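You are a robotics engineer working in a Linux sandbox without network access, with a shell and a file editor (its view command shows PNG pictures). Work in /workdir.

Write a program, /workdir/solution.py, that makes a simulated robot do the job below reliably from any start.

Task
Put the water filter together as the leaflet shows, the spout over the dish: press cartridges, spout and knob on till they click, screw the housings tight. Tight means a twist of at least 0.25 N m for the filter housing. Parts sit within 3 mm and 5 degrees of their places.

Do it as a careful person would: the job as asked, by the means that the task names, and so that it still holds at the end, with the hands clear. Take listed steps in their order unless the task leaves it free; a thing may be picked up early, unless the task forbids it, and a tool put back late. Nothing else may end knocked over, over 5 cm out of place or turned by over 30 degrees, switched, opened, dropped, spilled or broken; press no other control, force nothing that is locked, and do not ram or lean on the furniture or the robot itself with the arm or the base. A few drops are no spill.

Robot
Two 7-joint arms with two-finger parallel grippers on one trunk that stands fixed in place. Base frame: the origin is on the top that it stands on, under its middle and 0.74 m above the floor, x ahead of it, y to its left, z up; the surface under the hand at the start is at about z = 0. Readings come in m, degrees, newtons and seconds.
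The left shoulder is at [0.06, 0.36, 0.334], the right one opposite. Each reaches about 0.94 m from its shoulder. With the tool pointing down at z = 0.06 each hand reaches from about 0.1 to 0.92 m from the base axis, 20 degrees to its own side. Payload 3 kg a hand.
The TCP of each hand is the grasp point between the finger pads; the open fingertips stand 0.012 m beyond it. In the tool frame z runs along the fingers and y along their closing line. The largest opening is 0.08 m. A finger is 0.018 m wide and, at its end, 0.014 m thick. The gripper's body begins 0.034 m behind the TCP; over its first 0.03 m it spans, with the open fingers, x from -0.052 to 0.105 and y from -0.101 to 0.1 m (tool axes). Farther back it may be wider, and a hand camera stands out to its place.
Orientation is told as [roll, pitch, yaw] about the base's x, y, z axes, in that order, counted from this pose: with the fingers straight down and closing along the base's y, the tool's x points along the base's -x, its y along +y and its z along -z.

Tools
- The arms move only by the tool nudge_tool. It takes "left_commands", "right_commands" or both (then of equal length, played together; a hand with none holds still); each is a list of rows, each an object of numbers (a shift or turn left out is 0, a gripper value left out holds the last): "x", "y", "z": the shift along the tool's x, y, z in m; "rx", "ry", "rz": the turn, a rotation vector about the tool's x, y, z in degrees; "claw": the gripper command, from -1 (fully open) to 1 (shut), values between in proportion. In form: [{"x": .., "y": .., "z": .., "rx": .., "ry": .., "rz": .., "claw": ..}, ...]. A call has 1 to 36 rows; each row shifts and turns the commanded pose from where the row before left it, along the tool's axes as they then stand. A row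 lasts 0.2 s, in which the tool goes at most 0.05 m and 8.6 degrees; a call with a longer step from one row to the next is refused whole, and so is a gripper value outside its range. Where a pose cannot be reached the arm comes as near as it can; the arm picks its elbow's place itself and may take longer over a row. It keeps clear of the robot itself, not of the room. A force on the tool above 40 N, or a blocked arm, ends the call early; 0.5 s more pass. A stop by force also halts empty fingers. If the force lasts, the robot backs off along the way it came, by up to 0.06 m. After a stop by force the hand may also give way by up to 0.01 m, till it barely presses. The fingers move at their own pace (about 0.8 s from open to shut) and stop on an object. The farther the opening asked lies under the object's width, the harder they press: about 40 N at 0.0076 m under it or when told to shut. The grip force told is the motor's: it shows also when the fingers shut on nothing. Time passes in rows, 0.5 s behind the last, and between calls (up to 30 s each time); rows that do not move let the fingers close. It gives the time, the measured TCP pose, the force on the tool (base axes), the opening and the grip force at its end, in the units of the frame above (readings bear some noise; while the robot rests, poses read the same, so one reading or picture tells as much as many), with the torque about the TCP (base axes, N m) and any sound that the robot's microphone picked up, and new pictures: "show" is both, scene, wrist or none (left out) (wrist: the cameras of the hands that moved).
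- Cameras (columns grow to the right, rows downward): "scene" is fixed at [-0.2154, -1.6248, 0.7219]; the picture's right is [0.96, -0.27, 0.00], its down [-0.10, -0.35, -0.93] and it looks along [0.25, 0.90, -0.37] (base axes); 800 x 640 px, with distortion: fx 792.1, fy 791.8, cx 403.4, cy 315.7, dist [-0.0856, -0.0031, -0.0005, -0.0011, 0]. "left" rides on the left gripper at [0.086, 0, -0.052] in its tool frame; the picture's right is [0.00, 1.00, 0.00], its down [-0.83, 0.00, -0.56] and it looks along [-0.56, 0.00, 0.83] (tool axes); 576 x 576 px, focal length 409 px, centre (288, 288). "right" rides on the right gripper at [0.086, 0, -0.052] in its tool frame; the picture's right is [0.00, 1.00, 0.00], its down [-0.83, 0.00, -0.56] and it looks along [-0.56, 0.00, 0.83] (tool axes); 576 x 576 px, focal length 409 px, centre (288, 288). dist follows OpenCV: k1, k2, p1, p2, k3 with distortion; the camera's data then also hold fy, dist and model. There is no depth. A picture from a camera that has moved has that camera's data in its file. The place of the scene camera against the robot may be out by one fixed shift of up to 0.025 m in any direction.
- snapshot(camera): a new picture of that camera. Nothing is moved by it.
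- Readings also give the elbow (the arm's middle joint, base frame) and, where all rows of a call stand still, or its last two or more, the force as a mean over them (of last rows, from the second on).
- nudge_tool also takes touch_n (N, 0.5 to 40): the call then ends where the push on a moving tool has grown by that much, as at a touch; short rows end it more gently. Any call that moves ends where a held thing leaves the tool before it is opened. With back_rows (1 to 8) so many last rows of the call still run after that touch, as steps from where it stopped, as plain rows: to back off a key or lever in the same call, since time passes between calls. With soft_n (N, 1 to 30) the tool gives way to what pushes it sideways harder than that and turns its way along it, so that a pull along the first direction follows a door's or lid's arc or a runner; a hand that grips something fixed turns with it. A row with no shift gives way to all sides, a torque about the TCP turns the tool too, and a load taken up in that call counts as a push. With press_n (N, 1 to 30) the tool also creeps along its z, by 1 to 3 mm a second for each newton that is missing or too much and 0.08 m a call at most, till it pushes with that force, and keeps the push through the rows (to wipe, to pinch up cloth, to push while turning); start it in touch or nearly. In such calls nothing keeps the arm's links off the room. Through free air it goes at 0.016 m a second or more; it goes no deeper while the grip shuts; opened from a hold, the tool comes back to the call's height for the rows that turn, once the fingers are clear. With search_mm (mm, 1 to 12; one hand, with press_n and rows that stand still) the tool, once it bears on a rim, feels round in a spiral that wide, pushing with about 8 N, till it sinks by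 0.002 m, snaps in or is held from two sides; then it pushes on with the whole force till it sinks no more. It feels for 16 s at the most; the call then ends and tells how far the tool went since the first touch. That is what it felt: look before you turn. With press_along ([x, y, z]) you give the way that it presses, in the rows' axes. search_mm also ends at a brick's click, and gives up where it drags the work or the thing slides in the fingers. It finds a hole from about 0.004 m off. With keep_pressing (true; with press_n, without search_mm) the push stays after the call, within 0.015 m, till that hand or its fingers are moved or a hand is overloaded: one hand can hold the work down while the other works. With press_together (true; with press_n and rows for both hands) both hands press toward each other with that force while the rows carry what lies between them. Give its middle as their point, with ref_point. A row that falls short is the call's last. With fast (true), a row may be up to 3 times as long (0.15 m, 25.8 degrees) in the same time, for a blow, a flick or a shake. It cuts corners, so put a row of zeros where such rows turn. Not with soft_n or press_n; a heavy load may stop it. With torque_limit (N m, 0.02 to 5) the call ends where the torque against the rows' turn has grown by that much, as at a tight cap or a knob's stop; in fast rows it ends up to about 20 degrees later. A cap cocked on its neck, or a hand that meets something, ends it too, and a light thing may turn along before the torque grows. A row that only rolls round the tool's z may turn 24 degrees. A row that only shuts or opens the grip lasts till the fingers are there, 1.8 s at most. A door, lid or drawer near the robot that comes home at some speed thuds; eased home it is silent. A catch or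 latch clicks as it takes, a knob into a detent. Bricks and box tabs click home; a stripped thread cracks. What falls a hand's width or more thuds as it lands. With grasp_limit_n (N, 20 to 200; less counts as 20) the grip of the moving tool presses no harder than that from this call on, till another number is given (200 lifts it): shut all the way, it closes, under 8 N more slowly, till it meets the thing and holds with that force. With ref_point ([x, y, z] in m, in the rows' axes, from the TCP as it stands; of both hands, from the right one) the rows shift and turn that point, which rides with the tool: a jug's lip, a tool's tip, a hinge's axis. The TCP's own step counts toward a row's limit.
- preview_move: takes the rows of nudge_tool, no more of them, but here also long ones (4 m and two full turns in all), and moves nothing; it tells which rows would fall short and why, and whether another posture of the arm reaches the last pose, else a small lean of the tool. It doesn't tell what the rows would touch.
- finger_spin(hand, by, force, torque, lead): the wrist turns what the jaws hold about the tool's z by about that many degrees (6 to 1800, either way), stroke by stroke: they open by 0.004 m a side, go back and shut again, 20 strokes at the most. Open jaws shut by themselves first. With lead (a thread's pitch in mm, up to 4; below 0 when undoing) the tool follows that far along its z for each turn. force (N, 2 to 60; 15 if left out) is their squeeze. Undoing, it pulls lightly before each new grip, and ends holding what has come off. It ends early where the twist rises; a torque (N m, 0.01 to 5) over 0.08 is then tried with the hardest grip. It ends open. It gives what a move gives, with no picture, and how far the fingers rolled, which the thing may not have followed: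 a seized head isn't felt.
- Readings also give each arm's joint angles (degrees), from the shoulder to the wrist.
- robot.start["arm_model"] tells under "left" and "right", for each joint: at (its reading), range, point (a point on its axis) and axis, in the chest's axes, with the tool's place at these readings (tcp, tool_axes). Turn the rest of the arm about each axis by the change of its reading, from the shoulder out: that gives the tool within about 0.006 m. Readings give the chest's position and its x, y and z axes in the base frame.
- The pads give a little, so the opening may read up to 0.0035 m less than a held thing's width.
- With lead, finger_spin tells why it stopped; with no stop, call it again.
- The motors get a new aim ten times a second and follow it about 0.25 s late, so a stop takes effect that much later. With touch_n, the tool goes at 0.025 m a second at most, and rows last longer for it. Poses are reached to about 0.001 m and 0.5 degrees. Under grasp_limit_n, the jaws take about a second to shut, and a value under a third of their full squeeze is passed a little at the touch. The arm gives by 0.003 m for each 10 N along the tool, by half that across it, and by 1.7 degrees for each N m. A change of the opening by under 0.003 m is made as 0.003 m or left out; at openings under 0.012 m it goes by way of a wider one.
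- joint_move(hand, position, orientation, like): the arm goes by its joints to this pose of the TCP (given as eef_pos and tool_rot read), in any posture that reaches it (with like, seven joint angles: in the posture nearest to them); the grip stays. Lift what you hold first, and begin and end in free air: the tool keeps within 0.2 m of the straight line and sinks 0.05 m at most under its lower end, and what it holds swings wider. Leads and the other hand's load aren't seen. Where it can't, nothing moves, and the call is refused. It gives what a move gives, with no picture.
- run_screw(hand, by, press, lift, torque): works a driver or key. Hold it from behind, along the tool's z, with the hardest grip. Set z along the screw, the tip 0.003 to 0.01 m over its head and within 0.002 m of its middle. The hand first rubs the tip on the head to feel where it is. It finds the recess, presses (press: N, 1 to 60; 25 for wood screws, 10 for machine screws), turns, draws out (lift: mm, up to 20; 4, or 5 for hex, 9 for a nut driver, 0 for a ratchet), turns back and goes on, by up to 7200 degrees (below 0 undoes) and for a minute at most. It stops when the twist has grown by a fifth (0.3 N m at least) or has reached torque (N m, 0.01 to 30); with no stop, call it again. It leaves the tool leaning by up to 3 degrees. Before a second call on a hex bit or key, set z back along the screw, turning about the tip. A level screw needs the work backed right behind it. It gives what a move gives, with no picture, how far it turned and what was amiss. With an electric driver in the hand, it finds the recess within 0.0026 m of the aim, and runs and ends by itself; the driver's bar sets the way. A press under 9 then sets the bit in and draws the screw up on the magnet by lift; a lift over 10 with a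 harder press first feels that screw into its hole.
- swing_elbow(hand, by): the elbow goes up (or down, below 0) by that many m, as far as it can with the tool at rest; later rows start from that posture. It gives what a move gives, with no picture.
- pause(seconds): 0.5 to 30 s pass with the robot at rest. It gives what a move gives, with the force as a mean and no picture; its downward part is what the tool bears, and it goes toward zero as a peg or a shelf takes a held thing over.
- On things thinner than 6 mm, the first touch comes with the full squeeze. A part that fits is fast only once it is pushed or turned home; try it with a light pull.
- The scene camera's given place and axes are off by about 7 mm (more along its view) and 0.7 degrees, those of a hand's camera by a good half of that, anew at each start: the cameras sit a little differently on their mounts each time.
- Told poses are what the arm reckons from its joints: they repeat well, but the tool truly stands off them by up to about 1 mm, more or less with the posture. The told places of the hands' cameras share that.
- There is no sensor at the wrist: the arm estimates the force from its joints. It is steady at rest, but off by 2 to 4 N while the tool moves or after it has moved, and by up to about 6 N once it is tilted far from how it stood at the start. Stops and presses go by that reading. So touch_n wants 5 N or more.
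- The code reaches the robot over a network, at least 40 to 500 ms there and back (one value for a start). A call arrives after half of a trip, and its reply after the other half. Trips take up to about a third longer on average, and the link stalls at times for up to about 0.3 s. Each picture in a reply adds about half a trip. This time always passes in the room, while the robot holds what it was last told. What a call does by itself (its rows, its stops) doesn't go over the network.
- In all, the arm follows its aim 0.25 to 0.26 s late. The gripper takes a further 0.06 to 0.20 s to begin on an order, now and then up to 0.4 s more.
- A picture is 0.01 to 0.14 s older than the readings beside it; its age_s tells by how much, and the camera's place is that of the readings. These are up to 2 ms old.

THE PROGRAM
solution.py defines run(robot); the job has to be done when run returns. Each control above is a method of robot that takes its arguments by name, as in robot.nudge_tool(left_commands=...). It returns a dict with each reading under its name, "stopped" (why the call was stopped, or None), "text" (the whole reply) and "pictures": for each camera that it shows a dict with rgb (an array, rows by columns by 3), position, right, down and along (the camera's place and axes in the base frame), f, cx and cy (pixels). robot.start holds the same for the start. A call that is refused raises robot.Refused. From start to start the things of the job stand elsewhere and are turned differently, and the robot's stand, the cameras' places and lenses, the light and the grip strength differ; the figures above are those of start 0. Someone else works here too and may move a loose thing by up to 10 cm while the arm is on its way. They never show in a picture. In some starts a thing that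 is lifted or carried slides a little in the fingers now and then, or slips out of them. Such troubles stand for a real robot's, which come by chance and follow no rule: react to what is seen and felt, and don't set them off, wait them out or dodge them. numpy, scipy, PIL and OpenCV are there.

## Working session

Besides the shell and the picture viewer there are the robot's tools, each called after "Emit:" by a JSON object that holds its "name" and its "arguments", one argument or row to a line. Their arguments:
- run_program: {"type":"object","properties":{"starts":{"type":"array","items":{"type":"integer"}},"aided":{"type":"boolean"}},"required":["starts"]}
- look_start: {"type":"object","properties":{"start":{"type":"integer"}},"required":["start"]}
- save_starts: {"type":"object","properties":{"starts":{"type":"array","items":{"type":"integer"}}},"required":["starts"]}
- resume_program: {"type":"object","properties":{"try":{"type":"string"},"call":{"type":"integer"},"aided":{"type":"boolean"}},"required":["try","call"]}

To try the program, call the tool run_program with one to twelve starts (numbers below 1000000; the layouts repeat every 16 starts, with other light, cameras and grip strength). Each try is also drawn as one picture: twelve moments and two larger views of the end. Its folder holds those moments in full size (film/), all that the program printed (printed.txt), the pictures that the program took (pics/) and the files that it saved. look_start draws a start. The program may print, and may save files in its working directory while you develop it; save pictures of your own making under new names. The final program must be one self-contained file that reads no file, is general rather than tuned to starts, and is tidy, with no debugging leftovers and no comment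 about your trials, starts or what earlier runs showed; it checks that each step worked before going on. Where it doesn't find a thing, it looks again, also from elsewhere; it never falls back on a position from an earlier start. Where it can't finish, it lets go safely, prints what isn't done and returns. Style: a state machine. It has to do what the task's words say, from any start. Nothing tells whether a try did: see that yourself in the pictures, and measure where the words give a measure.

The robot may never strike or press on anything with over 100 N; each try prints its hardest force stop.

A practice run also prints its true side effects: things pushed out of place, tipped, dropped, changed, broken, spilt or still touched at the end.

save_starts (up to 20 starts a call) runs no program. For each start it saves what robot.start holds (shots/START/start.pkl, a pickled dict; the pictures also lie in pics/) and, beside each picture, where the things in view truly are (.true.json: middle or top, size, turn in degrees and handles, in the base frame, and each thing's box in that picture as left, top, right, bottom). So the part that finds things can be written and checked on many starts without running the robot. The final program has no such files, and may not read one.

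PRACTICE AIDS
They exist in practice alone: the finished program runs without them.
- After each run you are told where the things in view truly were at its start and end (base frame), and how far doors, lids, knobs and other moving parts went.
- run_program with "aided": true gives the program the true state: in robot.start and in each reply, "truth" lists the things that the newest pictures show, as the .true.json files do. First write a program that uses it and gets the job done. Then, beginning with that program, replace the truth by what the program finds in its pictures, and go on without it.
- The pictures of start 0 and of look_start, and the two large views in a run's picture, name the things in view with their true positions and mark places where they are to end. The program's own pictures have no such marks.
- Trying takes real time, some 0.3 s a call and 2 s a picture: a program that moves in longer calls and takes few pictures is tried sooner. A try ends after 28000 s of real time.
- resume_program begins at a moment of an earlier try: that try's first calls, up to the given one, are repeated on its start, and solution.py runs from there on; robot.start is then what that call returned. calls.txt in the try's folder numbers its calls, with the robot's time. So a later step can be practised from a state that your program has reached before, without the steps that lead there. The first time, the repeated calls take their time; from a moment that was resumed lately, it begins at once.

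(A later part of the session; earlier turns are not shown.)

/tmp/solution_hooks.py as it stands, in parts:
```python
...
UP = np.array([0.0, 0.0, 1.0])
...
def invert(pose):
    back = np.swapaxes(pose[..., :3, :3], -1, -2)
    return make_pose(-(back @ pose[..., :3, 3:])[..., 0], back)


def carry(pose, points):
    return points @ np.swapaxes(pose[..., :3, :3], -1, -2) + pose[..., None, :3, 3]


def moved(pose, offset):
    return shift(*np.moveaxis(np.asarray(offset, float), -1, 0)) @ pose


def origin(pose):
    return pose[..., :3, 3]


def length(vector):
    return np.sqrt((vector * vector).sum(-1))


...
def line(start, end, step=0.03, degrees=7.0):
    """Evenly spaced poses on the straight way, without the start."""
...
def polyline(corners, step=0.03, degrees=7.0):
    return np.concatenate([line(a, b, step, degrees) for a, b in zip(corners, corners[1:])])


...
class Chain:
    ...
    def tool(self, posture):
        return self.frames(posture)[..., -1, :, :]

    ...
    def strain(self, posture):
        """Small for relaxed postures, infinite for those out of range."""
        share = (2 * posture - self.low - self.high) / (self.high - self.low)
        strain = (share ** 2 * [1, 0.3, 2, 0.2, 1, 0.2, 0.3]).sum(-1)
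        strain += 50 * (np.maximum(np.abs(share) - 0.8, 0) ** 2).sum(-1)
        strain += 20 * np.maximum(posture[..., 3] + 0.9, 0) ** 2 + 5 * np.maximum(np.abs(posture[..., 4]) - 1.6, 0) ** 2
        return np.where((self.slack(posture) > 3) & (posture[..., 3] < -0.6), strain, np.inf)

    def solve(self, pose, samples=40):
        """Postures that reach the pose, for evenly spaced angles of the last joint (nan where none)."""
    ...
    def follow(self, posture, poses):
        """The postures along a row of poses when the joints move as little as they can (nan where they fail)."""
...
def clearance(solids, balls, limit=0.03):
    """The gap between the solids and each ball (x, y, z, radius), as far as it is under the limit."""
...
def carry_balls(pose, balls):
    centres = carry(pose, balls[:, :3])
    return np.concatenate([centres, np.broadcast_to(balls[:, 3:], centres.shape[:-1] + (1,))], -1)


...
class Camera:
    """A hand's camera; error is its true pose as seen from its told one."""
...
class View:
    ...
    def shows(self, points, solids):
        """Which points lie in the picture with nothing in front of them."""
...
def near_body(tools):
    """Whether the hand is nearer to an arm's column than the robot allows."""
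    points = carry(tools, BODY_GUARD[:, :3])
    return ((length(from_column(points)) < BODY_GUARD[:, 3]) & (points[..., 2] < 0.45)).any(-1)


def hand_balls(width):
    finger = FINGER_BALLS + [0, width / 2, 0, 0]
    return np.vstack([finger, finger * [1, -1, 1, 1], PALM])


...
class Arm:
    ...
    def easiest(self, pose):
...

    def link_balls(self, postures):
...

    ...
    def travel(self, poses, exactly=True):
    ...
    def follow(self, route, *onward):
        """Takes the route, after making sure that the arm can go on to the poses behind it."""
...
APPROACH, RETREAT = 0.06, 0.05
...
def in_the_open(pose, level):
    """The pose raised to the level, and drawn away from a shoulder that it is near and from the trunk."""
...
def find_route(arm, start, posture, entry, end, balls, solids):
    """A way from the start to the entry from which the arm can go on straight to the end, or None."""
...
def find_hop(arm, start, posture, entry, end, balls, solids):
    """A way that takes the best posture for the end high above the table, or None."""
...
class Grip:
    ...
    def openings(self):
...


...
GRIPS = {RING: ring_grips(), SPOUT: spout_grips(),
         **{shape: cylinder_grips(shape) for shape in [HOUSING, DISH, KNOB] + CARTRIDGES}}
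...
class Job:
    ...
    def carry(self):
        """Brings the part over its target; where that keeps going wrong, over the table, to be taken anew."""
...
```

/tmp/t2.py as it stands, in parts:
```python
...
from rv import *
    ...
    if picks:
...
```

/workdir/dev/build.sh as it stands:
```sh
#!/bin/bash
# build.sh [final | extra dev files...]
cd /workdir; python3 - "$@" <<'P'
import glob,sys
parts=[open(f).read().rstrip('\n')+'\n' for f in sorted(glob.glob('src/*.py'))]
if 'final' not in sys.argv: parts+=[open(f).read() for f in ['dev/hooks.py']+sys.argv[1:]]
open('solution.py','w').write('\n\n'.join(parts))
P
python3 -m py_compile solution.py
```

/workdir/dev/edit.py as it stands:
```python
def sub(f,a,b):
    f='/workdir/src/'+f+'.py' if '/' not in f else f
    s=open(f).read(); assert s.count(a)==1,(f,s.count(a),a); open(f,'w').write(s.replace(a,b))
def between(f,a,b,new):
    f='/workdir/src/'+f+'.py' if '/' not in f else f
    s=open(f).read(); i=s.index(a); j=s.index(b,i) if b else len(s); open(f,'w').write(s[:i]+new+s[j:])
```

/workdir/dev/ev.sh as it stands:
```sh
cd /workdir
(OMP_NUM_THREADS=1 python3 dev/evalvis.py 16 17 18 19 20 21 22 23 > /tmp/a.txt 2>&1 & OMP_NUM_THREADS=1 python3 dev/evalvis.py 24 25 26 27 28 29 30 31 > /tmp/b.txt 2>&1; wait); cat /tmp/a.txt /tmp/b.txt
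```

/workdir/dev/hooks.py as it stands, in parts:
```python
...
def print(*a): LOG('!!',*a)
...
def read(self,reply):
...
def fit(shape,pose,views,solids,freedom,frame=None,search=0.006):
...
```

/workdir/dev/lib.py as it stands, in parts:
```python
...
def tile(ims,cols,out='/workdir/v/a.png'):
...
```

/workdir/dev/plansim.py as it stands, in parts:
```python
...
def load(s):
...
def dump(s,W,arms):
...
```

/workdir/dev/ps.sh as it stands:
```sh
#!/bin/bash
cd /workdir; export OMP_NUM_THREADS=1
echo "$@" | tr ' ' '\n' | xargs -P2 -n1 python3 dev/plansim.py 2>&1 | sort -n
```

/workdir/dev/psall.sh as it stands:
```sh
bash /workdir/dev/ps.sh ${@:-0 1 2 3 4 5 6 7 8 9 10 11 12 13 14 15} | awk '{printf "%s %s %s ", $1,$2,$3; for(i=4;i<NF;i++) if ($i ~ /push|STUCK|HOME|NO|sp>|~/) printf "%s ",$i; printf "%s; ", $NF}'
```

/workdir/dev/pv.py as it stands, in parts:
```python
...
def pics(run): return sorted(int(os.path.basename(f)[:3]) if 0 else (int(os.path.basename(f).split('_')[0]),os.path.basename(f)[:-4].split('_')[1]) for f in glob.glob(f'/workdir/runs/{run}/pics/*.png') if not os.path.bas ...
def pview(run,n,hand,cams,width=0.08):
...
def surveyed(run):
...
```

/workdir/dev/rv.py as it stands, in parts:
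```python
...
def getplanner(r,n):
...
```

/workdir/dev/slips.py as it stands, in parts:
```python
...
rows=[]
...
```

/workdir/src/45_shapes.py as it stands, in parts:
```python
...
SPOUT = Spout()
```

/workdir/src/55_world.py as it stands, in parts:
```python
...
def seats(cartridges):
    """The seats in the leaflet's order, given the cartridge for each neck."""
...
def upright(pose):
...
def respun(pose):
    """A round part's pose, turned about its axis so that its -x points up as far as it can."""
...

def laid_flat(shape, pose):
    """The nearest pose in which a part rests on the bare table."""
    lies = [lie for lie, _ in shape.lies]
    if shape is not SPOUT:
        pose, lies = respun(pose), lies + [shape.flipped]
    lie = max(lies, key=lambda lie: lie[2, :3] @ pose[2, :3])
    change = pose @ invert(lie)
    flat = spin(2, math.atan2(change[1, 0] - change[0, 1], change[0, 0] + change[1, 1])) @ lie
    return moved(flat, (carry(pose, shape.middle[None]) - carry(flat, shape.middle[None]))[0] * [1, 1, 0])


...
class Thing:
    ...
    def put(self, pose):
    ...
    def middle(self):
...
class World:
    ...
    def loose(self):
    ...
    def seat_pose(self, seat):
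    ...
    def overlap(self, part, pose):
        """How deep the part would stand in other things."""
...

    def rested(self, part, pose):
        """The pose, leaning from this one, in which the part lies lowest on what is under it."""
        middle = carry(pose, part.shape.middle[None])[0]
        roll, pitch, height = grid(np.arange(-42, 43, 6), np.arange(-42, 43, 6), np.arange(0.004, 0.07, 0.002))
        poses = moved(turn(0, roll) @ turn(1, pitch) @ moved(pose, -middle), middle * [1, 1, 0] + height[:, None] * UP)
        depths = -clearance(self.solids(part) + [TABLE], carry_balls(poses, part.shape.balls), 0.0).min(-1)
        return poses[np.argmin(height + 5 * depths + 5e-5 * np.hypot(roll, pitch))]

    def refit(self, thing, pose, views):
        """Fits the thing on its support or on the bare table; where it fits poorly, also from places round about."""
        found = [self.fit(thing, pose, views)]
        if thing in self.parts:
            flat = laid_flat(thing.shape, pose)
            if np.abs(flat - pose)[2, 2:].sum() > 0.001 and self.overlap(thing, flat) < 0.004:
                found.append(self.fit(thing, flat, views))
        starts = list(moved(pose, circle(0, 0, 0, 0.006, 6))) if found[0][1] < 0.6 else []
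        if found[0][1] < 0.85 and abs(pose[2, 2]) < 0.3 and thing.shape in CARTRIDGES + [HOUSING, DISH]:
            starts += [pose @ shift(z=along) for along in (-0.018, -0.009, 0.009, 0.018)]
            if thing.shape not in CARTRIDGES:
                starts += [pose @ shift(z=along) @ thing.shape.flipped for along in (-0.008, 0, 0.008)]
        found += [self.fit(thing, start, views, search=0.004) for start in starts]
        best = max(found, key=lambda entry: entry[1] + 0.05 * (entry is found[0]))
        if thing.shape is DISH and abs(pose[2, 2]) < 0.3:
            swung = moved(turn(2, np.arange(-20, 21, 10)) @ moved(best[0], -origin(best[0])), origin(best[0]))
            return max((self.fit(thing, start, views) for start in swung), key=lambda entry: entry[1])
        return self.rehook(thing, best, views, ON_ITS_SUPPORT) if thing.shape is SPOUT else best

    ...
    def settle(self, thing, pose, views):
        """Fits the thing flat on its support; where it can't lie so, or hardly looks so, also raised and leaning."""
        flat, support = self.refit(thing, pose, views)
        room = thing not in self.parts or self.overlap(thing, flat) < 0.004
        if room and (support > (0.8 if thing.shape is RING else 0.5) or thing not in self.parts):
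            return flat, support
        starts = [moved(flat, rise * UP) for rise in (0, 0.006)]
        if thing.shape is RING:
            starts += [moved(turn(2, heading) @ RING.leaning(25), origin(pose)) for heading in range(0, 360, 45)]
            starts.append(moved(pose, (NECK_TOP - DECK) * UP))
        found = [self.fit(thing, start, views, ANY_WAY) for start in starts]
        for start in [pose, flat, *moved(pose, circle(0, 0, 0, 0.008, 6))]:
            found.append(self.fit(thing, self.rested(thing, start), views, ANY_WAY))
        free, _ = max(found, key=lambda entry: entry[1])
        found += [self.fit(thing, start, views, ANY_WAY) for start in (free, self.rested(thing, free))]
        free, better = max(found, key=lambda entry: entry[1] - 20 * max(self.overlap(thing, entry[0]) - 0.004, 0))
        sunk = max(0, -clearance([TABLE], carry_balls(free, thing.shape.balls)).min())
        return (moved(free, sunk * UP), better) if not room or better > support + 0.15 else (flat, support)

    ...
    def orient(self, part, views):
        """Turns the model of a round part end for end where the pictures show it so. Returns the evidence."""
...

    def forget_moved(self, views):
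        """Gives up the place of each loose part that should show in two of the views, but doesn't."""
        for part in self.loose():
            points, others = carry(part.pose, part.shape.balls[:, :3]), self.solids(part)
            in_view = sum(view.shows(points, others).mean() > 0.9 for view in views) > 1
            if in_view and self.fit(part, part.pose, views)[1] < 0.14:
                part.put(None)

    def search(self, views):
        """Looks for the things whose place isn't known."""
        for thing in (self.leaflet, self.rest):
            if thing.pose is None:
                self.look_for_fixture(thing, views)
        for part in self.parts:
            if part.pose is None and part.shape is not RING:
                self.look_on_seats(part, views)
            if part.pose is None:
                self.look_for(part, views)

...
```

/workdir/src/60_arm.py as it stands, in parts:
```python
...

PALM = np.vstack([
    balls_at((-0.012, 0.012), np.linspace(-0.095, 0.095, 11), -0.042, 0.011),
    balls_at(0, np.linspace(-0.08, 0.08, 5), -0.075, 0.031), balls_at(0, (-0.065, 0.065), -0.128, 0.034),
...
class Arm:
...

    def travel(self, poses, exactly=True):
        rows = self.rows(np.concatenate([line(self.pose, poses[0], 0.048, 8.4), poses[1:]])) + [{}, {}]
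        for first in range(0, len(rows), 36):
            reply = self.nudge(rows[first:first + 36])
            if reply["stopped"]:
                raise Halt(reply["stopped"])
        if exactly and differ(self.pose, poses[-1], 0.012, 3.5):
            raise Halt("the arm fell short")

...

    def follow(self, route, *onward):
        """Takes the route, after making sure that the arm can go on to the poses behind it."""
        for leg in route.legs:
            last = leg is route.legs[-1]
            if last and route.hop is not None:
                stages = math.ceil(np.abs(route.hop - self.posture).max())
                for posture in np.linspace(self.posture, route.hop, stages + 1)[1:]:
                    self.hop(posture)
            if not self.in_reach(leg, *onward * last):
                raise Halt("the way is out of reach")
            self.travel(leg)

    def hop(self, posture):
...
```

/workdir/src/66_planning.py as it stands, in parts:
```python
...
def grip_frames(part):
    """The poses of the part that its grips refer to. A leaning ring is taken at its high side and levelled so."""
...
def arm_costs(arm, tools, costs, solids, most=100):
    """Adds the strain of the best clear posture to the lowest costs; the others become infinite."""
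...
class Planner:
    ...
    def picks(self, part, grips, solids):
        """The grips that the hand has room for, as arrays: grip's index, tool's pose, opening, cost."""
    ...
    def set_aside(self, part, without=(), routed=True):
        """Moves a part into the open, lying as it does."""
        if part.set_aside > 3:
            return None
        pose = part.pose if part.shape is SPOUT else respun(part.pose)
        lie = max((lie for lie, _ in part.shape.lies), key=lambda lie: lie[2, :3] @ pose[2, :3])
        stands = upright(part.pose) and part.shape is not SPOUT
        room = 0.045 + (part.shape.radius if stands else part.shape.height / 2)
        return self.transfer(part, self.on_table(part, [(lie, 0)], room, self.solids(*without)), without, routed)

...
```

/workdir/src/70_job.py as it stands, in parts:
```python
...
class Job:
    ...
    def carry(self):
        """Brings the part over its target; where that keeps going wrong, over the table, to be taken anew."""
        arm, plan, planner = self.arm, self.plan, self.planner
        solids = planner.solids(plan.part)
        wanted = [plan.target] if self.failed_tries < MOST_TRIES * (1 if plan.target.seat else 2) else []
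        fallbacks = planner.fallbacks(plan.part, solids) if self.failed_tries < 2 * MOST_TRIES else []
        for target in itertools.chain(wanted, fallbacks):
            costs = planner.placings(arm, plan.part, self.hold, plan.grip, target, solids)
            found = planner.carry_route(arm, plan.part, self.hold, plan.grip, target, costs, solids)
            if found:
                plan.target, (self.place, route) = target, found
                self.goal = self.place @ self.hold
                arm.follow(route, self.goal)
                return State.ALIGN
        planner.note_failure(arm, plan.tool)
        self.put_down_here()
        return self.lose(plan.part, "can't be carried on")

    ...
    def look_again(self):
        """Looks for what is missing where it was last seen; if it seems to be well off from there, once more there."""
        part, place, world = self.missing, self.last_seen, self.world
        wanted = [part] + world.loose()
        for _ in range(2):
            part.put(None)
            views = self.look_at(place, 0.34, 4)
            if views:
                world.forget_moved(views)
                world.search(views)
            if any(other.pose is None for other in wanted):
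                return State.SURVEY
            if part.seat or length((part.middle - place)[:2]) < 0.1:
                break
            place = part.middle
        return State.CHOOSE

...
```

```bash
cd /workdir && cat dev/slips.py | head -40; cat > dev/rolls.py <<'E'
import sys,re; sys.path.insert(0,'/workdir/dev')
from rv import *
NAME={'housing':'filter housing','white cartridge':'sediment cartridge','black cartridge':'carbon cartridge','green cartridge':'mineral cartridge','dish':'drip dish','knob':'tap knob'}
shapes=[t.shape for t in World().things]; rows=[]
for f in sorted(glob.glob('/workdir/runs/0[3-9]*/log.txt')):
    d=os.path.dirname(f)
    if d.split('/')[-1][:3] in('036','037','046','047'): continue
    t=open(f).read()
    for m in re.finditer(r'Setback: stopped in row (\d+) \((\w+) hand\): the held thing left.*\n\s+\(v(\d+) in (\w+)\)',t):
        n=int(m[3])
        try:
            a=pickle.load(open(d+'/view%03d.pkl'%n,'rb'))
        except Exception: continue
        if a['hold'] is None: continue
        sh=shapes[a['part']]; P=a['tool']@invert(a['hold']); mid=carry(P,sh.middle[None])[0]
        end=None
        for k in range(n+1,n+30):
            if not os.path.exists(d+'/view%03d.pkl'%k): break
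            b=pickle.load(open(d+'/view%03d.pkl'%k,'rb'))
            if b['state']=='approach' or k==n+29:
                Q=b['things'][a['part']]; end=None if Q is None else carry(Q,sh.middle[None])[0]; break
        if end is not None: rows.append((sh.name[-9:],int(m[1]),mid[2],abs(P[2,2]),length((end-mid)[:2]),d.split('/')[-1],end))
pickle.dump(rows,open('/tmp/rolls.pkl','wb'))
for nm in sorted({r[0] for r in rows}):
    R=[r for r in rows if r[0]==nm]
    for lo,hi in((0,0.1),(0.1,0.17),(0.17,0.25),(0.25,1)):
        D=np.array([r[4] for r in R if lo<=r[2]<hi])
        if len(D): print(nm,lo,hi,len(D),np.sort((D*100).round().astype(int))[::-1][:14])
E
python3 dev/rolls.py
```

```text
# real slips: where the hand was, and where the part was next seen in truth
import sys,re; sys.path.insert(0,'/workdir/dev')
from ep import *
rows=[]
for d in sorted(glob.glob('/workdir/runs/'+(sys.argv[1] if len(sys.argv)>1 else '03[0-9]*'))):
    r=d.split('/')[-1]; t=open(d+'/log.txt').read()
    for m in re.finditer(r'Setback: stopped in row (\d+) \((\w+) hand\): the held thing left[^\n]*\n\s+\(v(\d+) in (\w+)\)',t):
        n=int(m[3]); D=pickle.load(open(d+'/view%03d.pkl'%n,'rb')); W=World(); part=W.things[D['part']]
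        if D['hold'] is None: continue
        at=carry(D['tool']@invert(D['hold']),part.shape.middle[None])[0]; src=carry(D['things'][D['part']],part.shape.middle[None])[0]
        name=NAMES.get(part.shape.name,part.shape.name); others=[carry(P,o.shape.middle[None])[0] for o,P in zip(W.things,D['things']) if o is not part and o.shape is part.shape and P is not None]
        end=None
        for k in range(n+1,n+8):
            try: E=pickle.load(open(d+'/view%03d.pkl'%k,'rb'))
            except Exception: break
            T=[x for x in E['truth'] or [] if x['name']==name and all(length(np.array(x['centre'])-o)>0.02 for o in others)]
            if T: end=T[0]; break
        rows.append((r,n,m[4],part.shape.name[:7],src,at,end))
        print(r,n,m[4],part.shape.name[:7],'from',src.round(2),'at',at.round(2),'moved %.2f'%length((at-src)[:2]),'end',end and end['centre'],end and end.get('tilt'),'thrown %.2f'%length((np.array(end['centre'])-at)[:2]) if end else '')
cartridge 0 0.1 21 [15 11  7  6  5  5  4  4  3  2  2  2  2  2]
cartridge 0.1 0.17 9 [29 12  9  9  6  4  1  1  1]
cartridge 0.25 1 3 [8 7 3]
dish 0 0.1 2 [42  8]
dish 0.17 0.25 2 [18  2]
housing 0 0.1 27 [23 22 10  9  9  7  6  6  5  5  4  3  3  3]
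housing 0.1 0.17 9 [8 7 7 6 4 1 0 0 0]
housing 0.17 0.25 14 [25 25 24 13  9  9  8  8  7  7  6  5  3  1]
housing 0.25 1 7 [34 19 16 10 10  9  0]
knob 0 0.1 2 [7 2]
knob 0.1 0.17 1 [10]
knob 0.17 0.25 1 [24]
seal ring 0 0.1 10 [9 7 6 4 3 2 1 0 0 0]
seal ring 0.1 0.17 1 [5]
seal ring 0.17 0.25 2 [4 3]
seal ring 0.25 1 1 [36]
spout 0 0.1 6 [4 1 1 1 1 0]
spout 0.1 0.17 5 [7 1 1 0 0]
spout 0.17 0.25 3 [8 6 2]
spout 0.25 1 3 [23 17  1]
```

```bash
cd /workdir && cat > /tmp/t3.py <<'E'
import sys,time; sys.path.insert(0,'/workdir/dev')
from rv import *
v,W,part,arms,P=getplanner('050_start200',54); print('hand at slip',origin(v.tool).round(3))
v,W,part,arms,P=getplanner('050_start200',63)
for a in arms: a.pose=a.park; a.posture=a.easiest(a.park)
k=[p for p in W.parts if p.shape.name=='white cartridge'][0]
solids=P.solids(k); idx,tools,op,costs=P.picks(k,GRIPS[k.shape],solids)
a=arms[0]; c=arm_costs(a,tools,costs,solids,400); print(c.round(1),costs.round(1))
for t in tools:
    q=a.chain.solve(t,30); s=a.chain.strain(q); ok=np.isfinite(s)
    g=clearance(solids,a.link_balls(q[ok])).min(-1) if ok.any() else np.array([-9])
    print(origin(t).round(3),t[:3,2].round(2),t[:3,0].round(2),ok.sum(),(g>0).sum(),g.max().round(3), near_body(moved(t,APPROACH*UP)),near_body(in_the_open(moved(t,APPROACH*UP),0)))
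i=np.argmin(c); t=tools[i]
print(find_route(a,a.pose,a.posture,moved(t,APPROACH*UP),t,hand_balls(op[i]),solids+k.solids),find_hop(a,a.pose,a.posture,moved(t,APPROACH*UP),t,hand_balls(op[i]),solids+k.solids))
# why picks are few
poses=grip_frames(k)
for g in GRIPS[k.shape]:
    T=poses@g.tool; T=T[T[:,2,2]<0.05]
    for t in T:
        gaps=[clearance([s],carry_balls(t,hand_balls(g.openings[1]))).min() for s in solids]
        j=int(np.argmin(gaps))
        if gaps[j]>-0.012 and abs(t[2,1])<0.3: print(t[:3,2].round(2),t[:3,0].round(1),j,round(gaps[j],3),near_body(t))
E
python3 /tmp/t3.py | head -60
```

```text
hand at slip [ 0.274 -0.105  0.16 ]
[inf inf inf 2.3 inf inf inf inf inf] [0.6 0.8 0.8 0.9 0.9 1.  1.5 1.2 1.5]
[-0.015 -0.218  0.019] [ 0.03 -0.26 -0.97] [-0.12  0.96 -0.26] 19 0 -0.012 False False
[-0.015 -0.218  0.019] [ 0.06 -0.5  -0.87] [-0.11  0.86 -0.5 ] 43 0 -0.001 False False
[-0.017 -0.204  0.019] [ 0.03 -0.26 -0.97] [-0.12  0.96 -0.26] 19 0 -0.01 False False
[-0.019 -0.191  0.019] [ 0. -0. -1.] [-0.13  0.99 -0.  ] 15 2 0.0 False False
[-0.019 -0.191  0.019] [ 0.03 -0.26 -0.97] [-0.12  0.96 -0.26] 21 0 -0.004 False False
[-0.02  -0.179  0.019] [ 0. -0. -1.] [-0.13  0.99 -0.  ] 14 0 -0.001 False False
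[-0.02  -0.179  0.019] [ 0.03 -0.26 -0.97] [ 0.12 -0.96  0.26] 23 0 -0.008 False False
[-0.022 -0.165  0.019] [ 0. -0. -1.] [-0.13  0.99 -0.  ] 14 0 -0.002 False False
[-0.022 -0.165  0.019] [ 0.03 -0.26 -0.97] [ 0.12 -0.96  0.26] 26 0 -0.012 False False
None None
[ 0. -0. -1.] [-0.1  1.  -0. ] 11 0.001 True
[ 0.26  0.03 -0.97] [-0.1  1.  -0. ] 11 -0.002 True
[ 0.03 -0.26 -0.97] [-0.1  1.  -0.3] 44 0.005 False
[ 0.28 -0.23 -0.93] [-0.1  1.  -0.3] 44 -0.003 False
[-0.22 -0.29 -0.93] [-0.2  0.9 -0.3] 44 -0.003 False
[ 0.06 -0.5  -0.87] [-0.1  0.9 -0.5] 44 0.002 False
[ 0.29 -0.47 -0.84] [ 0.   0.9 -0.5] 44 -0.004 False
[-0.16 -0.52 -0.84] [-0.2  0.8 -0.5] 44 -0.004 False
[ 0.22  0.29 -0.93] [-0.2  0.9  0.2] 11 -0.01 True
[ 0. -0. -1.] [-0.1  1.  -0. ] 44 0.007 False
[ 0.26  0.03 -0.97] [-0.1  1.  -0. ] 44 -0.002 False
[ 0.03 -0.26 -0.97] [-0.1  1.  -0.3] 44 0.005 False
[ 0.28 -0.23 -0.93] [-0.1  1.  -0.3] 44 -0.003 False
[-0.22 -0.29 -0.93] [-0.2  0.9 -0.3] 44 -0.003 False
[ 0.06 -0.5  -0.87] [-0.1  0.9 -0.5] 2 -0.005 False
[ 0.29 -0.47 -0.84] [ 0.   0.9 -0.5] 44 -0.004 False
[-0.16 -0.52 -0.84] [-0.2  0.8 -0.5] 44 -0.004 False
[ 0.22  0.29 -0.93] [-0.2  0.9  0.2] 44 -0.003 False
[ 0. -0. -1.] [-0.1  1.  -0. ] 44 0.007 False
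[ 0.26  0.03 -0.97] [-0.1  1.  -0. ] 44 -0.002 False
[ 0.03 -0.26 -0.97] [-0.1  1.  -0.3] 44 0.005 False
[ 0.28 -0.23 -0.93] [-0.1  1.  -0.3] 44 -0.003 False
[-0.22 -0.29 -0.93] [-0.2  0.9 -0.3] 44 -0.003 False
[ 0.03 -0.26 -0.97] [ 0.1 -1.   0.3] 11 -0.011 False
[-0.22 -0.29 -0.93] [ 0.2 -0.9  0.3] 11 -0.008 True
[ 0.29 -0.47 -0.84] [ 0.   0.9 -0.5] 44 -0.004 False
[-0.16 -0.52 -0.84] [-0.2  0.8 -0.5] 44 -0.004 False
[ 0.29 -0.47 -0.84] [-0.  -0.9  0.5] 44 -0.004 False
[-0.16 -0.52 -0.84] [ 0.2 -0.8  0.5] 44 -0.004 False
[-0.03  0.26 -0.97] [-0.1  1.   0.3] 13 -0.011 True
[ 0.22  0.29 -0.93] [-0.2  0.9  0.2] 44 -0.003 False
[ 0. -0. -1.] [-0.1  1.  -0. ] 44 0.007 False
[ 0.26  0.03 -0.97] [-0.1  1.  -0. ] 44 -0.002 False
[-0.26 -0.03 -0.97] [-0.1  1.  -0. ] 14 -0.007 False
[ 0.03 -0.26 -0.97] [-0.1  1.  -0.3] 0 0.0 False
[ 0.28 -0.23 -0.93] [-0.1  1.  -0.3] 44 -0.003 False
[-0.22 -0.29 -0.93] [-0.2  0.9 -0.3] 0 -0.004 False
[ 0.03 -0.26 -0.97] [ 0.1 -1.   0.3] 11 0.001 False
[ 0.28 -0.23 -0.93] [ 0.1 -1.   0.3] 44 -0.003 False
[-0.22 -0.29 -0.93] [ 0.2 -0.9  0.3] 44 -0.003 False
[-0.16 -0.52 -0.84] [-0.2  0.8 -0.5] 0 -0.006 False
[-0.16 -0.52 -0.84] [ 0.2 -0.8  0.5] 2 -0.005 False
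[-0.03  0.26 -0.97] [-0.1  1.   0.3] 13 0.002 False
[ 0.22  0.29 -0.93] [-0.2  0.9  0.2] 44 -0.003 False
[ 0. -0. -1.] [-0.1  1.  -0. ] 44 0.007 False
[ 0.26  0.03 -0.97] [-0.1  1.  -0. ] 44 -0.002 False
[-0.26 -0.03 -0.97] [-0.1  1.  -0. ] 44 -0.002 False
[ 0. -0. -1.] [ 0.1 -1.   0. ] 11 -0.004 False
```

```bash
cd /workdir && python3 - <<'E'
import sys; sys.path.insert(0,'/workdir/dev')
from pv import *
run='048_start200'; P=pics(run); cams={'left':Camera(),'right':Camera()}
for n,h in P[20:100]:
    p=json.load(open(f'runs/{run}/pics/{n:03d}_{h}.json'))
    if p['position'][2]<0.2:
        v=pview(run,n,h,cams); print(n,h[0],origin(v.tool).round(3),v.tool[:3,2].round(2),end=' | ')
E
```

```text
82 l [ 0.493 -0.223  0.075] [-0.01  0.   -1.  ] | 90 l [ 0.411 -0.176  0.095] [-0.   -0.01 -1.  ] | 97 l [ 0.412 -0.176  0.116] [ 0.01 -0.   -1.  ] | 103 l [ 0.224 -0.145  0.075] [ 0. -0. -1.] | 130 l [ 0.251 -0.131  0.074] [-0.    0.01 -1.  ] | 138 l [ 0.441 -0.079  0.095] [ 0.  0. -1.] | 145 l [ 0.44  -0.078  0.116] [ 0.    0.01 -1.  ] | 150 l [ 0.227 -0.026  0.075] [ 0.    0.01 -1.  ] | 158 l [0.441 0.008 0.095] [-0.    0.01 -1.  ] | 164 l [0.441 0.008 0.113] [-0.  0. -1.] | 170 l [0.479 0.1   0.079] [-0.  0. -1.] | 175 l [0.483 0.025 0.083] [-0.  0. -1.] | 203 r [0.483 0.025 0.087] [-0.  0. -1.] | 226 r [0.481 0.025 0.086] [-0.01 -0.   -1.  ] | 249 r [0.483 0.025 0.085] [ 0.  0. -1.] | 276 l [0.483 0.026 0.084] [-0.24 -0.1  -0.97] | 300 l [0.482 0.026 0.083] [-0.  0. -1.] | 328 r [0.483 0.025 0.085] [-0.25 -0.1  -0.96] | 350 r [0.483 0.025 0.085] [-0. -0. -1.] | 374 l [0.483 0.024 0.085] [-0.  0. -1.] | 402 r [0.483 0.025 0.085] [-0. -0. -1.] | 426 l [0.603 0.173 0.094] [ 0.25 -0.06 -0.97] | 448 l [0.482 0.025 0.085] [-0.  0. -1.] | 471 l [0.482 0.026 0.084] [-0.24 -0.1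  -0.96] | 
```

```bash
cd /workdir && python3 - <<'E'
import sys; sys.path.insert(0,'/workdir/dev')
from pv import *
run='048_start200'; P=pics(run)
print([x for x in P if 165<x[0]<210])
tile([cv2.imread(f'runs/{run}/pics/{n:03d}_{h}.png') for n,h in P if 165<n<204][:6],3)
E
sed -n 150,185p runs/048_start200/calls.txt | tr '\n' ';'
```

```text
[(170, 'left'), (175, 'left'), (182, 'left'), (186, 'left'), (189, 'left'), (193, 'left'), (203, 'right')]
150 315.9 s nudge_tool;151 318.9 s nudge_tool;152 319.2 s preview_move;153 321.4 s nudge_tool;154 321.5 s snapshot;155 321.9 s preview_move;156 328.2 s nudge_tool;157 328.3 s snapshot;158 328.7 s preview_move;159 333.9 s nudge_tool;160 334.0 s snapshot;161 334.3 s preview_move;162 342.3 s nudge_tool;163 345.1 s nudge_tool;164 345.2 s snapshot;165 357.4 s preview_move;166 365.2 s nudge_tool;167 366.8 s nudge_tool;168 368.4 s nudge_tool;169 368.5 s preview_move;170 376.4 s nudge_tool;171 377.8 s nudge_tool;172 377.9 s snapshot;173 379.2 s nudge_tool;174 381.8 s nudge_tool;175 382.8 s nudge_tool;176 385.8 s nudge_tool;177 386.1 s preview_move;178 390.9 s nudge_tool;179 391.0 s snapshot;180 391.4 s preview_move;181 398.8 s nudge_tool;182 398.9 s snapshot;183 399.2 s preview_move;184 407.1 s nudge_tool;185 408.9 s nudge_tool;
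```

View /workdir/v/a.png

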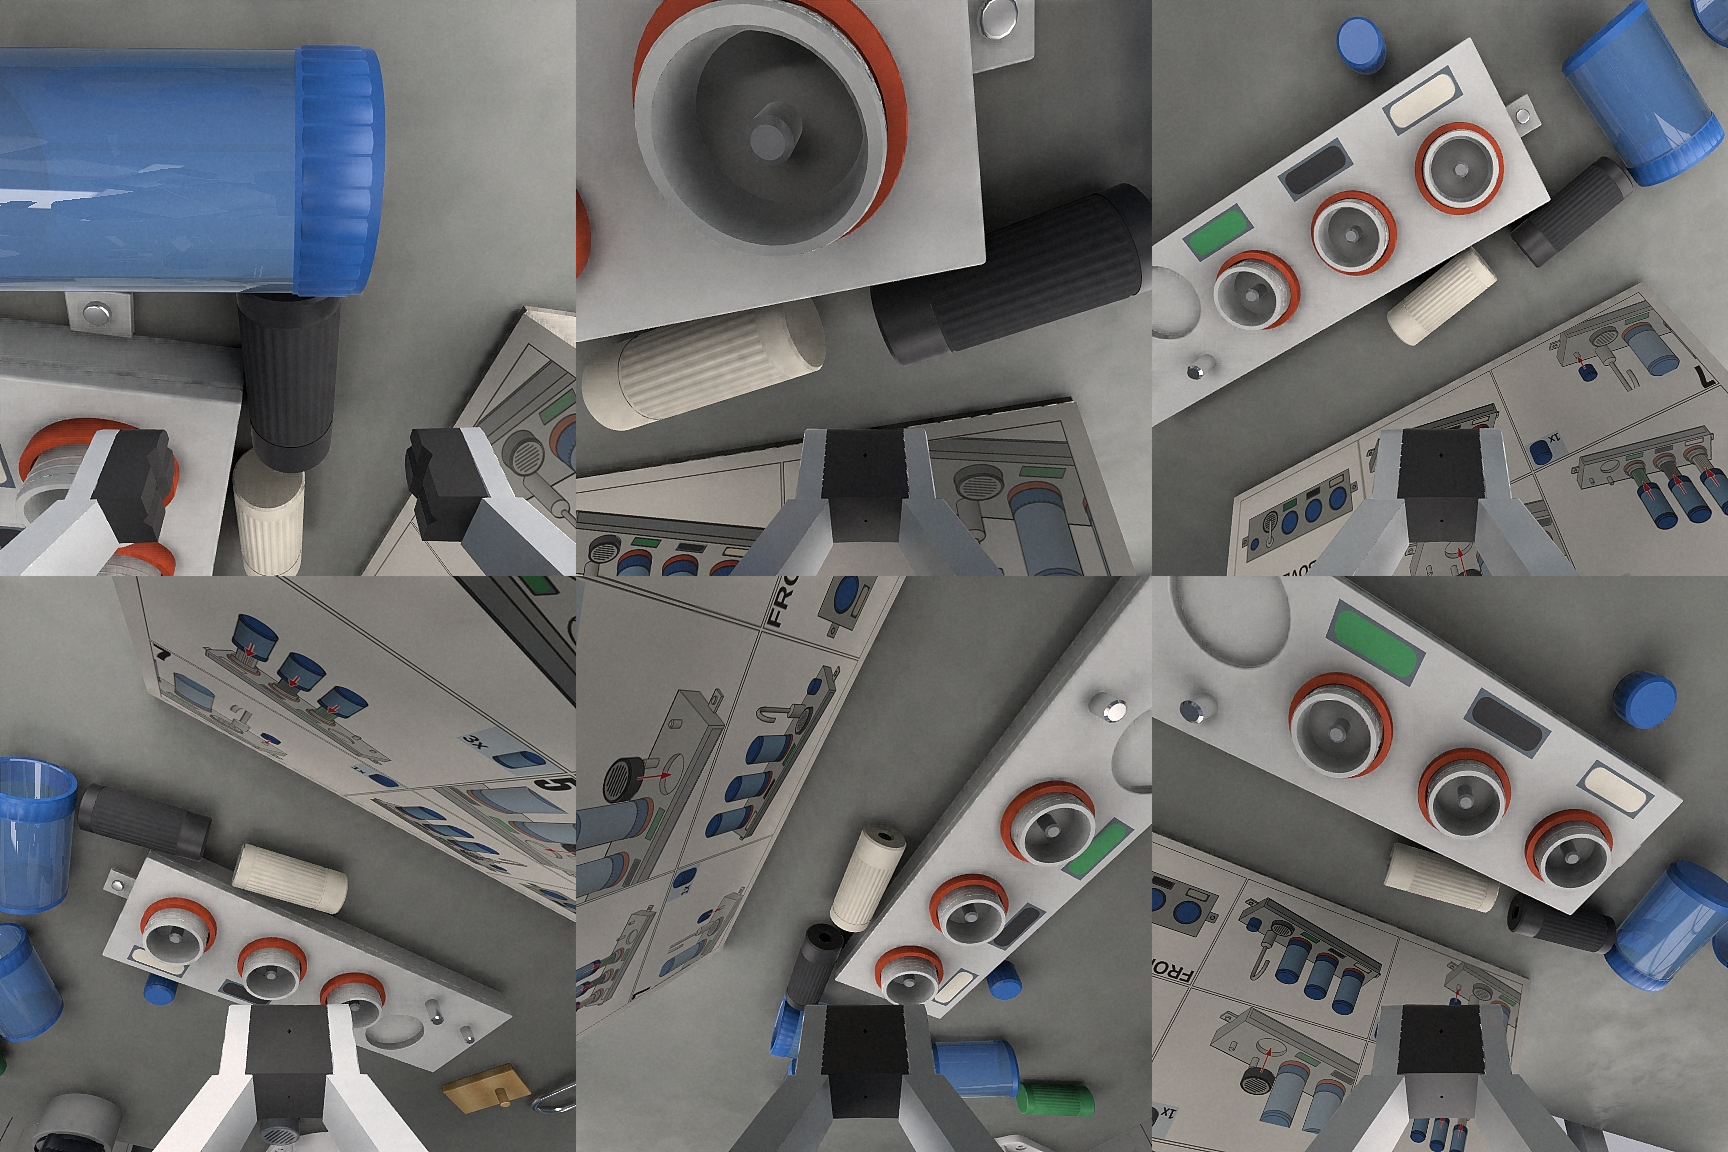

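```bash
cd /workdir && cat > /tmp/t4.py <<'E'
import sys,time; sys.path.insert(0,'/workdir/dev')
from pv import *
run='048_start200'
W,cams,P=surveyed(run)
show=lambda: print([(t.shape.name[:5],None if t.pose is None else t.middle.round(3).tolist()) for t in W.things[3:]])
show(); print([x for x in P if 97<x[0]<135], [x for x in P if 400<x[0]<480])
vs=[pview(run,n,h,cams,0.027) for n,h in P if 103<n<130]
for p in W.loose():
    pts=carry(p.pose,p.shape.balls[:,:3]); o=W.solids(p)
    print(p.shape.name,sum(v.shows(pts,o).mean()>0.9 for v in vs),round(W.fit(p,p.pose,vs)[1],2),end=' | ')
k=[p for p in W.parts if p.shape.name=='black cartridge'][0]
v=pview(run,170,'left',cams,0.056); pose,s=W.refit(k,k.pose,[v]); print('\n',carry(pose,k.shape.middle[None]).round(3),s)
tile([cv2.imread(f'runs/{run}/pics/{n:03d}_{h}.png') for n,h in P if 420<n<450][:6],3)
E
python3 /tmp/t4.py
```

```text
[('seal ', [0.203, -0.014, 0.004]), ('seal ', [0.231, -0.12, 0.004]), ('seal ', [0.501, -0.196, 0.004]), ('housi', [0.439, 0.143, 0.028]), ('housi', [0.272, 0.126, 0.028]), ('housi', [0.409, 0.256, 0.028]), ('knob', [0.318, 0.003, 0.013]), ('white', [0.494, -0.039, 0.017]), ('black', [0.484, 0.074, 0.017]), ('green', [0.119, 0.143, 0.017]), ('dish', [0.109, -0.245, 0.01]), ('spout', [0.393, -0.52, 0.008])]
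[(103, 'left'), (113, 'left'), (117, 'left'), (120, 'left'), (125, 'left'), (130, 'left')] [(402, 'right'), (409, 'right'), (412, 'right'), (419, 'left'), (422, 'left'), (426, 'left'), (429, 'left'), (433, 'left'), (437, 'left'), (440, 'left'), (448, 'left'), (456, 'left'), (459, 'left'), (463, 'left'), (467, 'left'), (471, 'left'), (479, 'left')]
seal ring 3 0.92 | seal ring 4 0.96 | seal ring 0 0.0 | housing 0 0.0 | housing 0 0.89 | housing 0 0.0 | knob 4 0.83 | white cartridge 0 0.71 | black cartridge 0 0.0 | green cartridge 0 0.68 | dish 3 0.83 | spout 0 0.4 | 
 [[0.481 0.09  0.017]] 0.6858781
```

```bash
cd /workdir && grep -n "def polyline" -A12 src/10_geometry.py && grep -n "def line" -A12 src/10_geometry.py && python3 - <<'E'
import sys; sys.path.insert(0,'/workdir/dev')
from edit import *
sub('55_world','''        best = max(found, key=lambda entry: entry[1] + 0.05 * (entry is found[0]))
''','''        best = max(found, key=lambda entry: self.credit(thing, *entry) + 0.05 * (entry is found[0]))
''')
sub('55_world','''        free, better = max(found, key=lambda entry: entry[1] - 20 * max(self.overlap(thing, entry[0]) - 0.004, 0))
''','''        free, better = max(found, key=lambda entry: self.credit(thing, *entry))
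''')
sub('55_world','''    def rested(self, part, pose):
''','''    def credit(self, thing, pose, support):
        """A fit's support, less for a part that would stand in other things."""
        return support - 20 * max(self.overlap(thing, pose) - 0.004, 0) if thing in self.parts else support

    def rested(self, part, pose):
''')
between('55_world','    def forget_moved(self, views):','    def search(self, views):','''    def update(self, views):
        """Corrects the place of each loose part that should show in two of the views; gives it up where it doesn't."""
        for part in self.loose():
            points, others = carry(part.pose, part.shape.balls[:, :3]), self.solids(part)
            shown = np.array([view.shows(points, others).mean() for view in views])
            if (shown > 0.9).sum() > 1 and self.fit(part, part.pose, views)[1] < 0.14:
                part.put(None)
            elif (shown > 0.6).sum() > 1 and part.shape is not SPOUT:
                pose, support = self.refit(part, part.pose, views)
                if support > 0.6 and length(carry(pose, part.shape.middle[None])[0] - part.middle) > 0.003:
                    part.put(pose)
                    self.orient(part, views)

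''')
sub('70_job','world.forget_moved(views)','world.update(views)')
between('55_world','def laid_flat(shape, pose):','    change = pose @ invert(lie)','''def nearest_lie(shape, pose):
    """The way of lying on the bare table that is most like the pose."""
    lies = [lie for lie, _ in shape.lies]
    if shape is not SPOUT:
        pose, lies = respun(pose), lies + [shape.flipped]
    return max(lies, key=lambda lie: lie[2, :3] @ pose[2, :3])


def laid_flat(shape, pose):
    """The nearest pose in which a part rests on the bare table."""
    pose, lie = pose if shape is SPOUT else respun(pose), nearest_lie(shape, pose)
''')
sub('66_planning','''        pose = part.pose if part.shape is SPOUT else respun(part.pose)
        lie = max((lie for lie, _ in part.shape.lies), key=lambda lie: lie[2, :3] @ pose[2, :3])
        stands = upright(part.pose) and part.shape is not SPOUT
''','''        lie = nearest_lie(part.shape, part.pose)
        stands = abs(lie[2, 2]) > 0.8 and part.shape is not SPOUT
''')
E
cat > /tmp/t4.py <<'E'
import sys,time; sys.path.insert(0,'/workdir/dev')
from pv import *
run='048_start200'
W,cams,P=surveyed(run)
show=lambda: print([(t.shape.name[:5],None if t.pose is None else t.middle.round(3).tolist()) for t in W.things[6:]])
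for r,s in zip(W.parts[:3],W.seats[:3]): r.seat=s; r.put(W.seat_pose(s))
k=[p for p in W.parts if p.shape.name=='black cartridge'][0]
v=pview(run,170,'left',cams,0.056); pose,s=W.refit(k,k.pose,[v]); print(carry(pose,k.shape.middle[None]).round(3),s)
k.put(moved(k.pose,[-0.003,0.016,0])); show()
t=time.time(); W.update([pview(run,n,'left',cams,0.0) for n in (182,186,189,193)]); show(); print(time.time()-t)
E
python3 /tmp/t4.py; python3 /tmp/t2.py | grep shut_in
```

```text
90:def polyline(corners, step=0.03, degrees=7.0):
91-    return np.concatenate([line(a, b, step, degrees) for a, b in zip(corners, corners[1:])])
92-
93-
94-def grid(*axes):
95-    """Every combination of the given values, as one flat array for each axis."""
96-    return [a.ravel() for a in np.meshgrid(*axes, indexing="ij")]
81:def line(start, end, step=0.03, degrees=7.0):
82-    """Evenly spaced poses on the straight way, without the start."""
83-    rotation, offset = turn_between(start, end), origin(end) - origin(start)
84-    count = max(1, math.ceil(length(offset) / step), math.ceil(np.degrees(length(rotation)) / degrees))
85-    share = np.arange(1, count + 1)[:, None] / count
86-    return make_pose(origin(start) + share * offset,
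87-                     start[:3, :3] @ Rotation.from_rotvec(share * rotation).as_matrix())
88-
89-
90-def polyline(corners, step=0.03, degrees=7.0):
91-    return np.concatenate([line(a, b, step, degrees) for a, b in zip(corners, corners[1:])])
92-
93-
[[0.484 0.074 0.017]] 0.628152
[('housi', [0.439, 0.143, 0.028]), ('housi', [0.272, 0.126, 0.028]), ('housi', [0.409, 0.256, 0.028]), ('knob', [0.318, 0.003, 0.013]), ('white', [0.494, -0.039, 0.017]), ('black', [0.481, 0.09, 0.017]), ('green', [0.119, 0.143, 0.017]), ('dish', [0.109, -0.245, 0.01]), ('spout', [0.393, -0.52, 0.008])]
[('housi', [0.439, 0.143, 0.028]), ('housi', [0.272, 0.126, 0.028]), ('housi', [0.409, 0.256, 0.028]), ('knob', [0.318, 0.003, 0.013]), ('white', [0.494, -0.039, 0.017]), ('black', [0.486, 0.074, 0.017]), ('green', [0.119, 0.143, 0.017]), ('dish', [0.109, -0.245, 0.01]), ('spout', [0.393, -0.52, 0.008])]
0.8381190299987793
 shut_in True aside True adv False push False 0
 shut_in True aside False adv False push False 0
 shut_in False aside False adv False push False 0
```

```bash
cd /workdir && python3 - <<'E'
import sys; sys.path.insert(0,'/workdir/dev')
from edit import *
sub('60_arm','''    def travel(self, poses, exactly=True):
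        rows = self.rows(np.concatenate([line(self.pose, poses[0], 0.048, 8.4), poses[1:]])) + [{}, {}]
''','''    def travel(self, poses, step=BRISK, exactly=True):
        rows = self.rows(polyline([self.pose, *poses], step, 8.4)) + [{}, {}]
''')
sub('60_arm','''    def follow(self, route, *onward):
''','''    def follow(self, route, *onward, step=BRISK):
''')
sub('60_arm','''            self.travel(leg)
''','''            self.travel(leg, step)
''')
sub('60_arm','''PALM = np.vstack([
''','''# The longest step of a row, with an empty hand and with a part in it.
BRISK, GENTLE = 0.048, 0.024
PALM = np.vstack([
''')
sub('70_job','''                arm.follow(route, self.goal)
''','''                arm.follow(route, self.goal, step=GENTLE)
''')
E
grep -n "travel(" src/*.py; grep -n "forget_moved\|laid_flat" dev/*.py | head; (time bash dev/psall.sh) 2>&1 | tail -5; cat dev/ep.sh
```

```text
src/60_arm.py:90:    def travel(self, poses, step=BRISK, exactly=True):
src/60_arm.py:100:        self.travel(line(self.pose, pose, step))
src/60_arm.py:115:            self.travel(leg, step)
src/70_job.py:118:                arm.travel(line(arm.pose, moved(survey_pose(arm.side, *stop), offset), 0.045), exactly=False)
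0 28s/3 24 Rsp>aside Lkn!; 1 20s/3 21 Lsp~| Rkn!; 2 28s/6 22 Lbl>push51 Lgr>push231 Rgr~| Rkn!; 3 26s/4 23 Lsp>aside Lkn!; 4 32s/3 24 Rho~>aside Lsp^>push61 Lsp>aside Lkn!; 5 25s/6 23 Rgr>push51 Rkn!; 6 21s/3 21 Lsp>aside Lbl~| Lkn!; 7 28s/4 23 Lkn!; 8 47s/24 23 Lwh>push271 Rkn!; 9 22s/4 22 Rsp>aside Rkn!; 10 36s/10 25 Rwh^>push51 Lkn!; 11 79s/29 23 Lwh>push131 Lkn!; 12 21s/2 21 Rsp>aside Lkn!; 13 47s/20 23 Lwh~| HOME Lkn!; 14 24s/4 21 Lkn!; 15 19s/2 22 Rsp>aside Rkn!; 
real	4m16.369s
user	8m24.522s
sys	0m1.859s
cd /workdir; (OMP_NUM_THREADS=1 python3 dev/ep.py 0/2 "$1" > /tmp/ep0.txt 2>&1 & OMP_NUM_THREADS=1 python3 dev/ep.py 1/2 "$1" > /tmp/ep1.txt 2>&1; wait)
cat /tmp/ep0.txt /tmp/ep1.txt | sort > /tmp/ep.txt; grep -v "^ok\|^unseen" /tmp/ep.txt | cut -c1-150; cut -d' ' -f1 /tmp/ep.txt | uniq -c
```

```bash
cd /workdir && bash dev/ev.sh | awk -F'|' '{printf "%s:", substr($1,1,6); for(i=2;i<=NF;i++){split($i,a," "); if (a[2]+0>2.5 || $i ~ /LOST/ || $i ~ /e-/) printf " [%s]",$i}; printf "; "}'; echo; sed -n 1,60p dev/ep.py
```

```text
16 45s:; 17 34s: [sp 2.9 59]; 18 52s:; 19 37s:; 20 27s:; 21 37s: [sp 2.6 44]; 22 27s:; 23 38s: [sp 2.9/1 48]; 24 38s:; 25 30s:; 26 29s:; 27 34s:; 28 26s:; 29 32s:; 30 32s:; 31 47s:; 
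# ep.py [filter] : replays look-again episodes through World.search and compares with the truth
import sys; sys.path.insert(0,'/workdir/dev')
from rv import *
import time,re
NAMES={'white cartridge':'sediment cartridge','black cartridge':'carbon cartridge','green cartridge':'mineral cartridge','housing':'filter housing','dish':'drip dish','knob':'tap knob'}
def replay(r,miss,ns):
    V=[getview(r,n) for n in ns]; W=V[0][1]; views=[v[0] for v in V]
    cams={}
    t=time.time(); W.search(views); out=[]
    for i in miss:
        th=W.things[i]; name=NAMES.get(th.shape.name,th.shape.name)
        T={tuple(x['centre']):x for v in views for x in (v.d['truth'] or []) if x['name']==name}.values()
        others=[o.middle for o in W.things if o is not th and o.shape is th.shape and o.pose is not None]
        T=[x for x in T if all(length(np.array(x['centre'])-m)>0.012 for m in others)]
        if th.pose is None: out.append((th.shape.name,'NONE' if T else 'unseen',0,T[:1],None)); continue
        if not T: out.append((th.shape.name,'GHOST',0,[],th.pose)); continue
        x=min(T,key=lambda x: length(np.array(x['centre'])-th.middle)); e=length(np.array(x['centre'])-th.middle)
        tilt=math.degrees(math.acos(np.clip(th.pose[2,2],-1,1))); dt=abs(tilt-x.get('tilt',0))
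        out.append((th.shape.name,'ok' if e<0.005 and dt<10 else 'OFF','%.0fmm tilt %.0f sup %.2f ov %.0f'%(e*1000,tilt,W.fit(th,th.pose,views,search=0.002)[1],1000*W.overlap(th,th.pose)),[x],th.pose))
    return W,views,out,time.time()-t
if __name__=='__main__':
    E=pickle.load(open('/workdir/dev/episodes.pkl','rb')); W0=World(); k,m=map(int,sys.argv[1].split('/')); flt=sys.argv[2] if len(sys.argv)>2 else ''
    E=[e for e in E if re.search(flt,e[0]+':%d '%e[2][0]+' '.join(W0.things[i].shape.name for i in e[1]))]
    for e in E[k::m]:
        W,views,out,dt=replay(*e)
        for name,verdict,info,T,pose in out: print(verdict,e[0],e[2][0],name,'m',' '.join('%.2f'%m for m,_ in getattr(W,'debug',[])),'|',info,[(x['centre'],x.get('tilt',0)) for x in T],'%.0fs'%dt,flush=True)
```

```bash
cd /workdir && bash dev/build.sh && awk 'length>120' src/*.py | wc -l && grep -c GENTLE solution.py && ls runs | tail -2
```

```text
0
2
050_start224
050_start225
```

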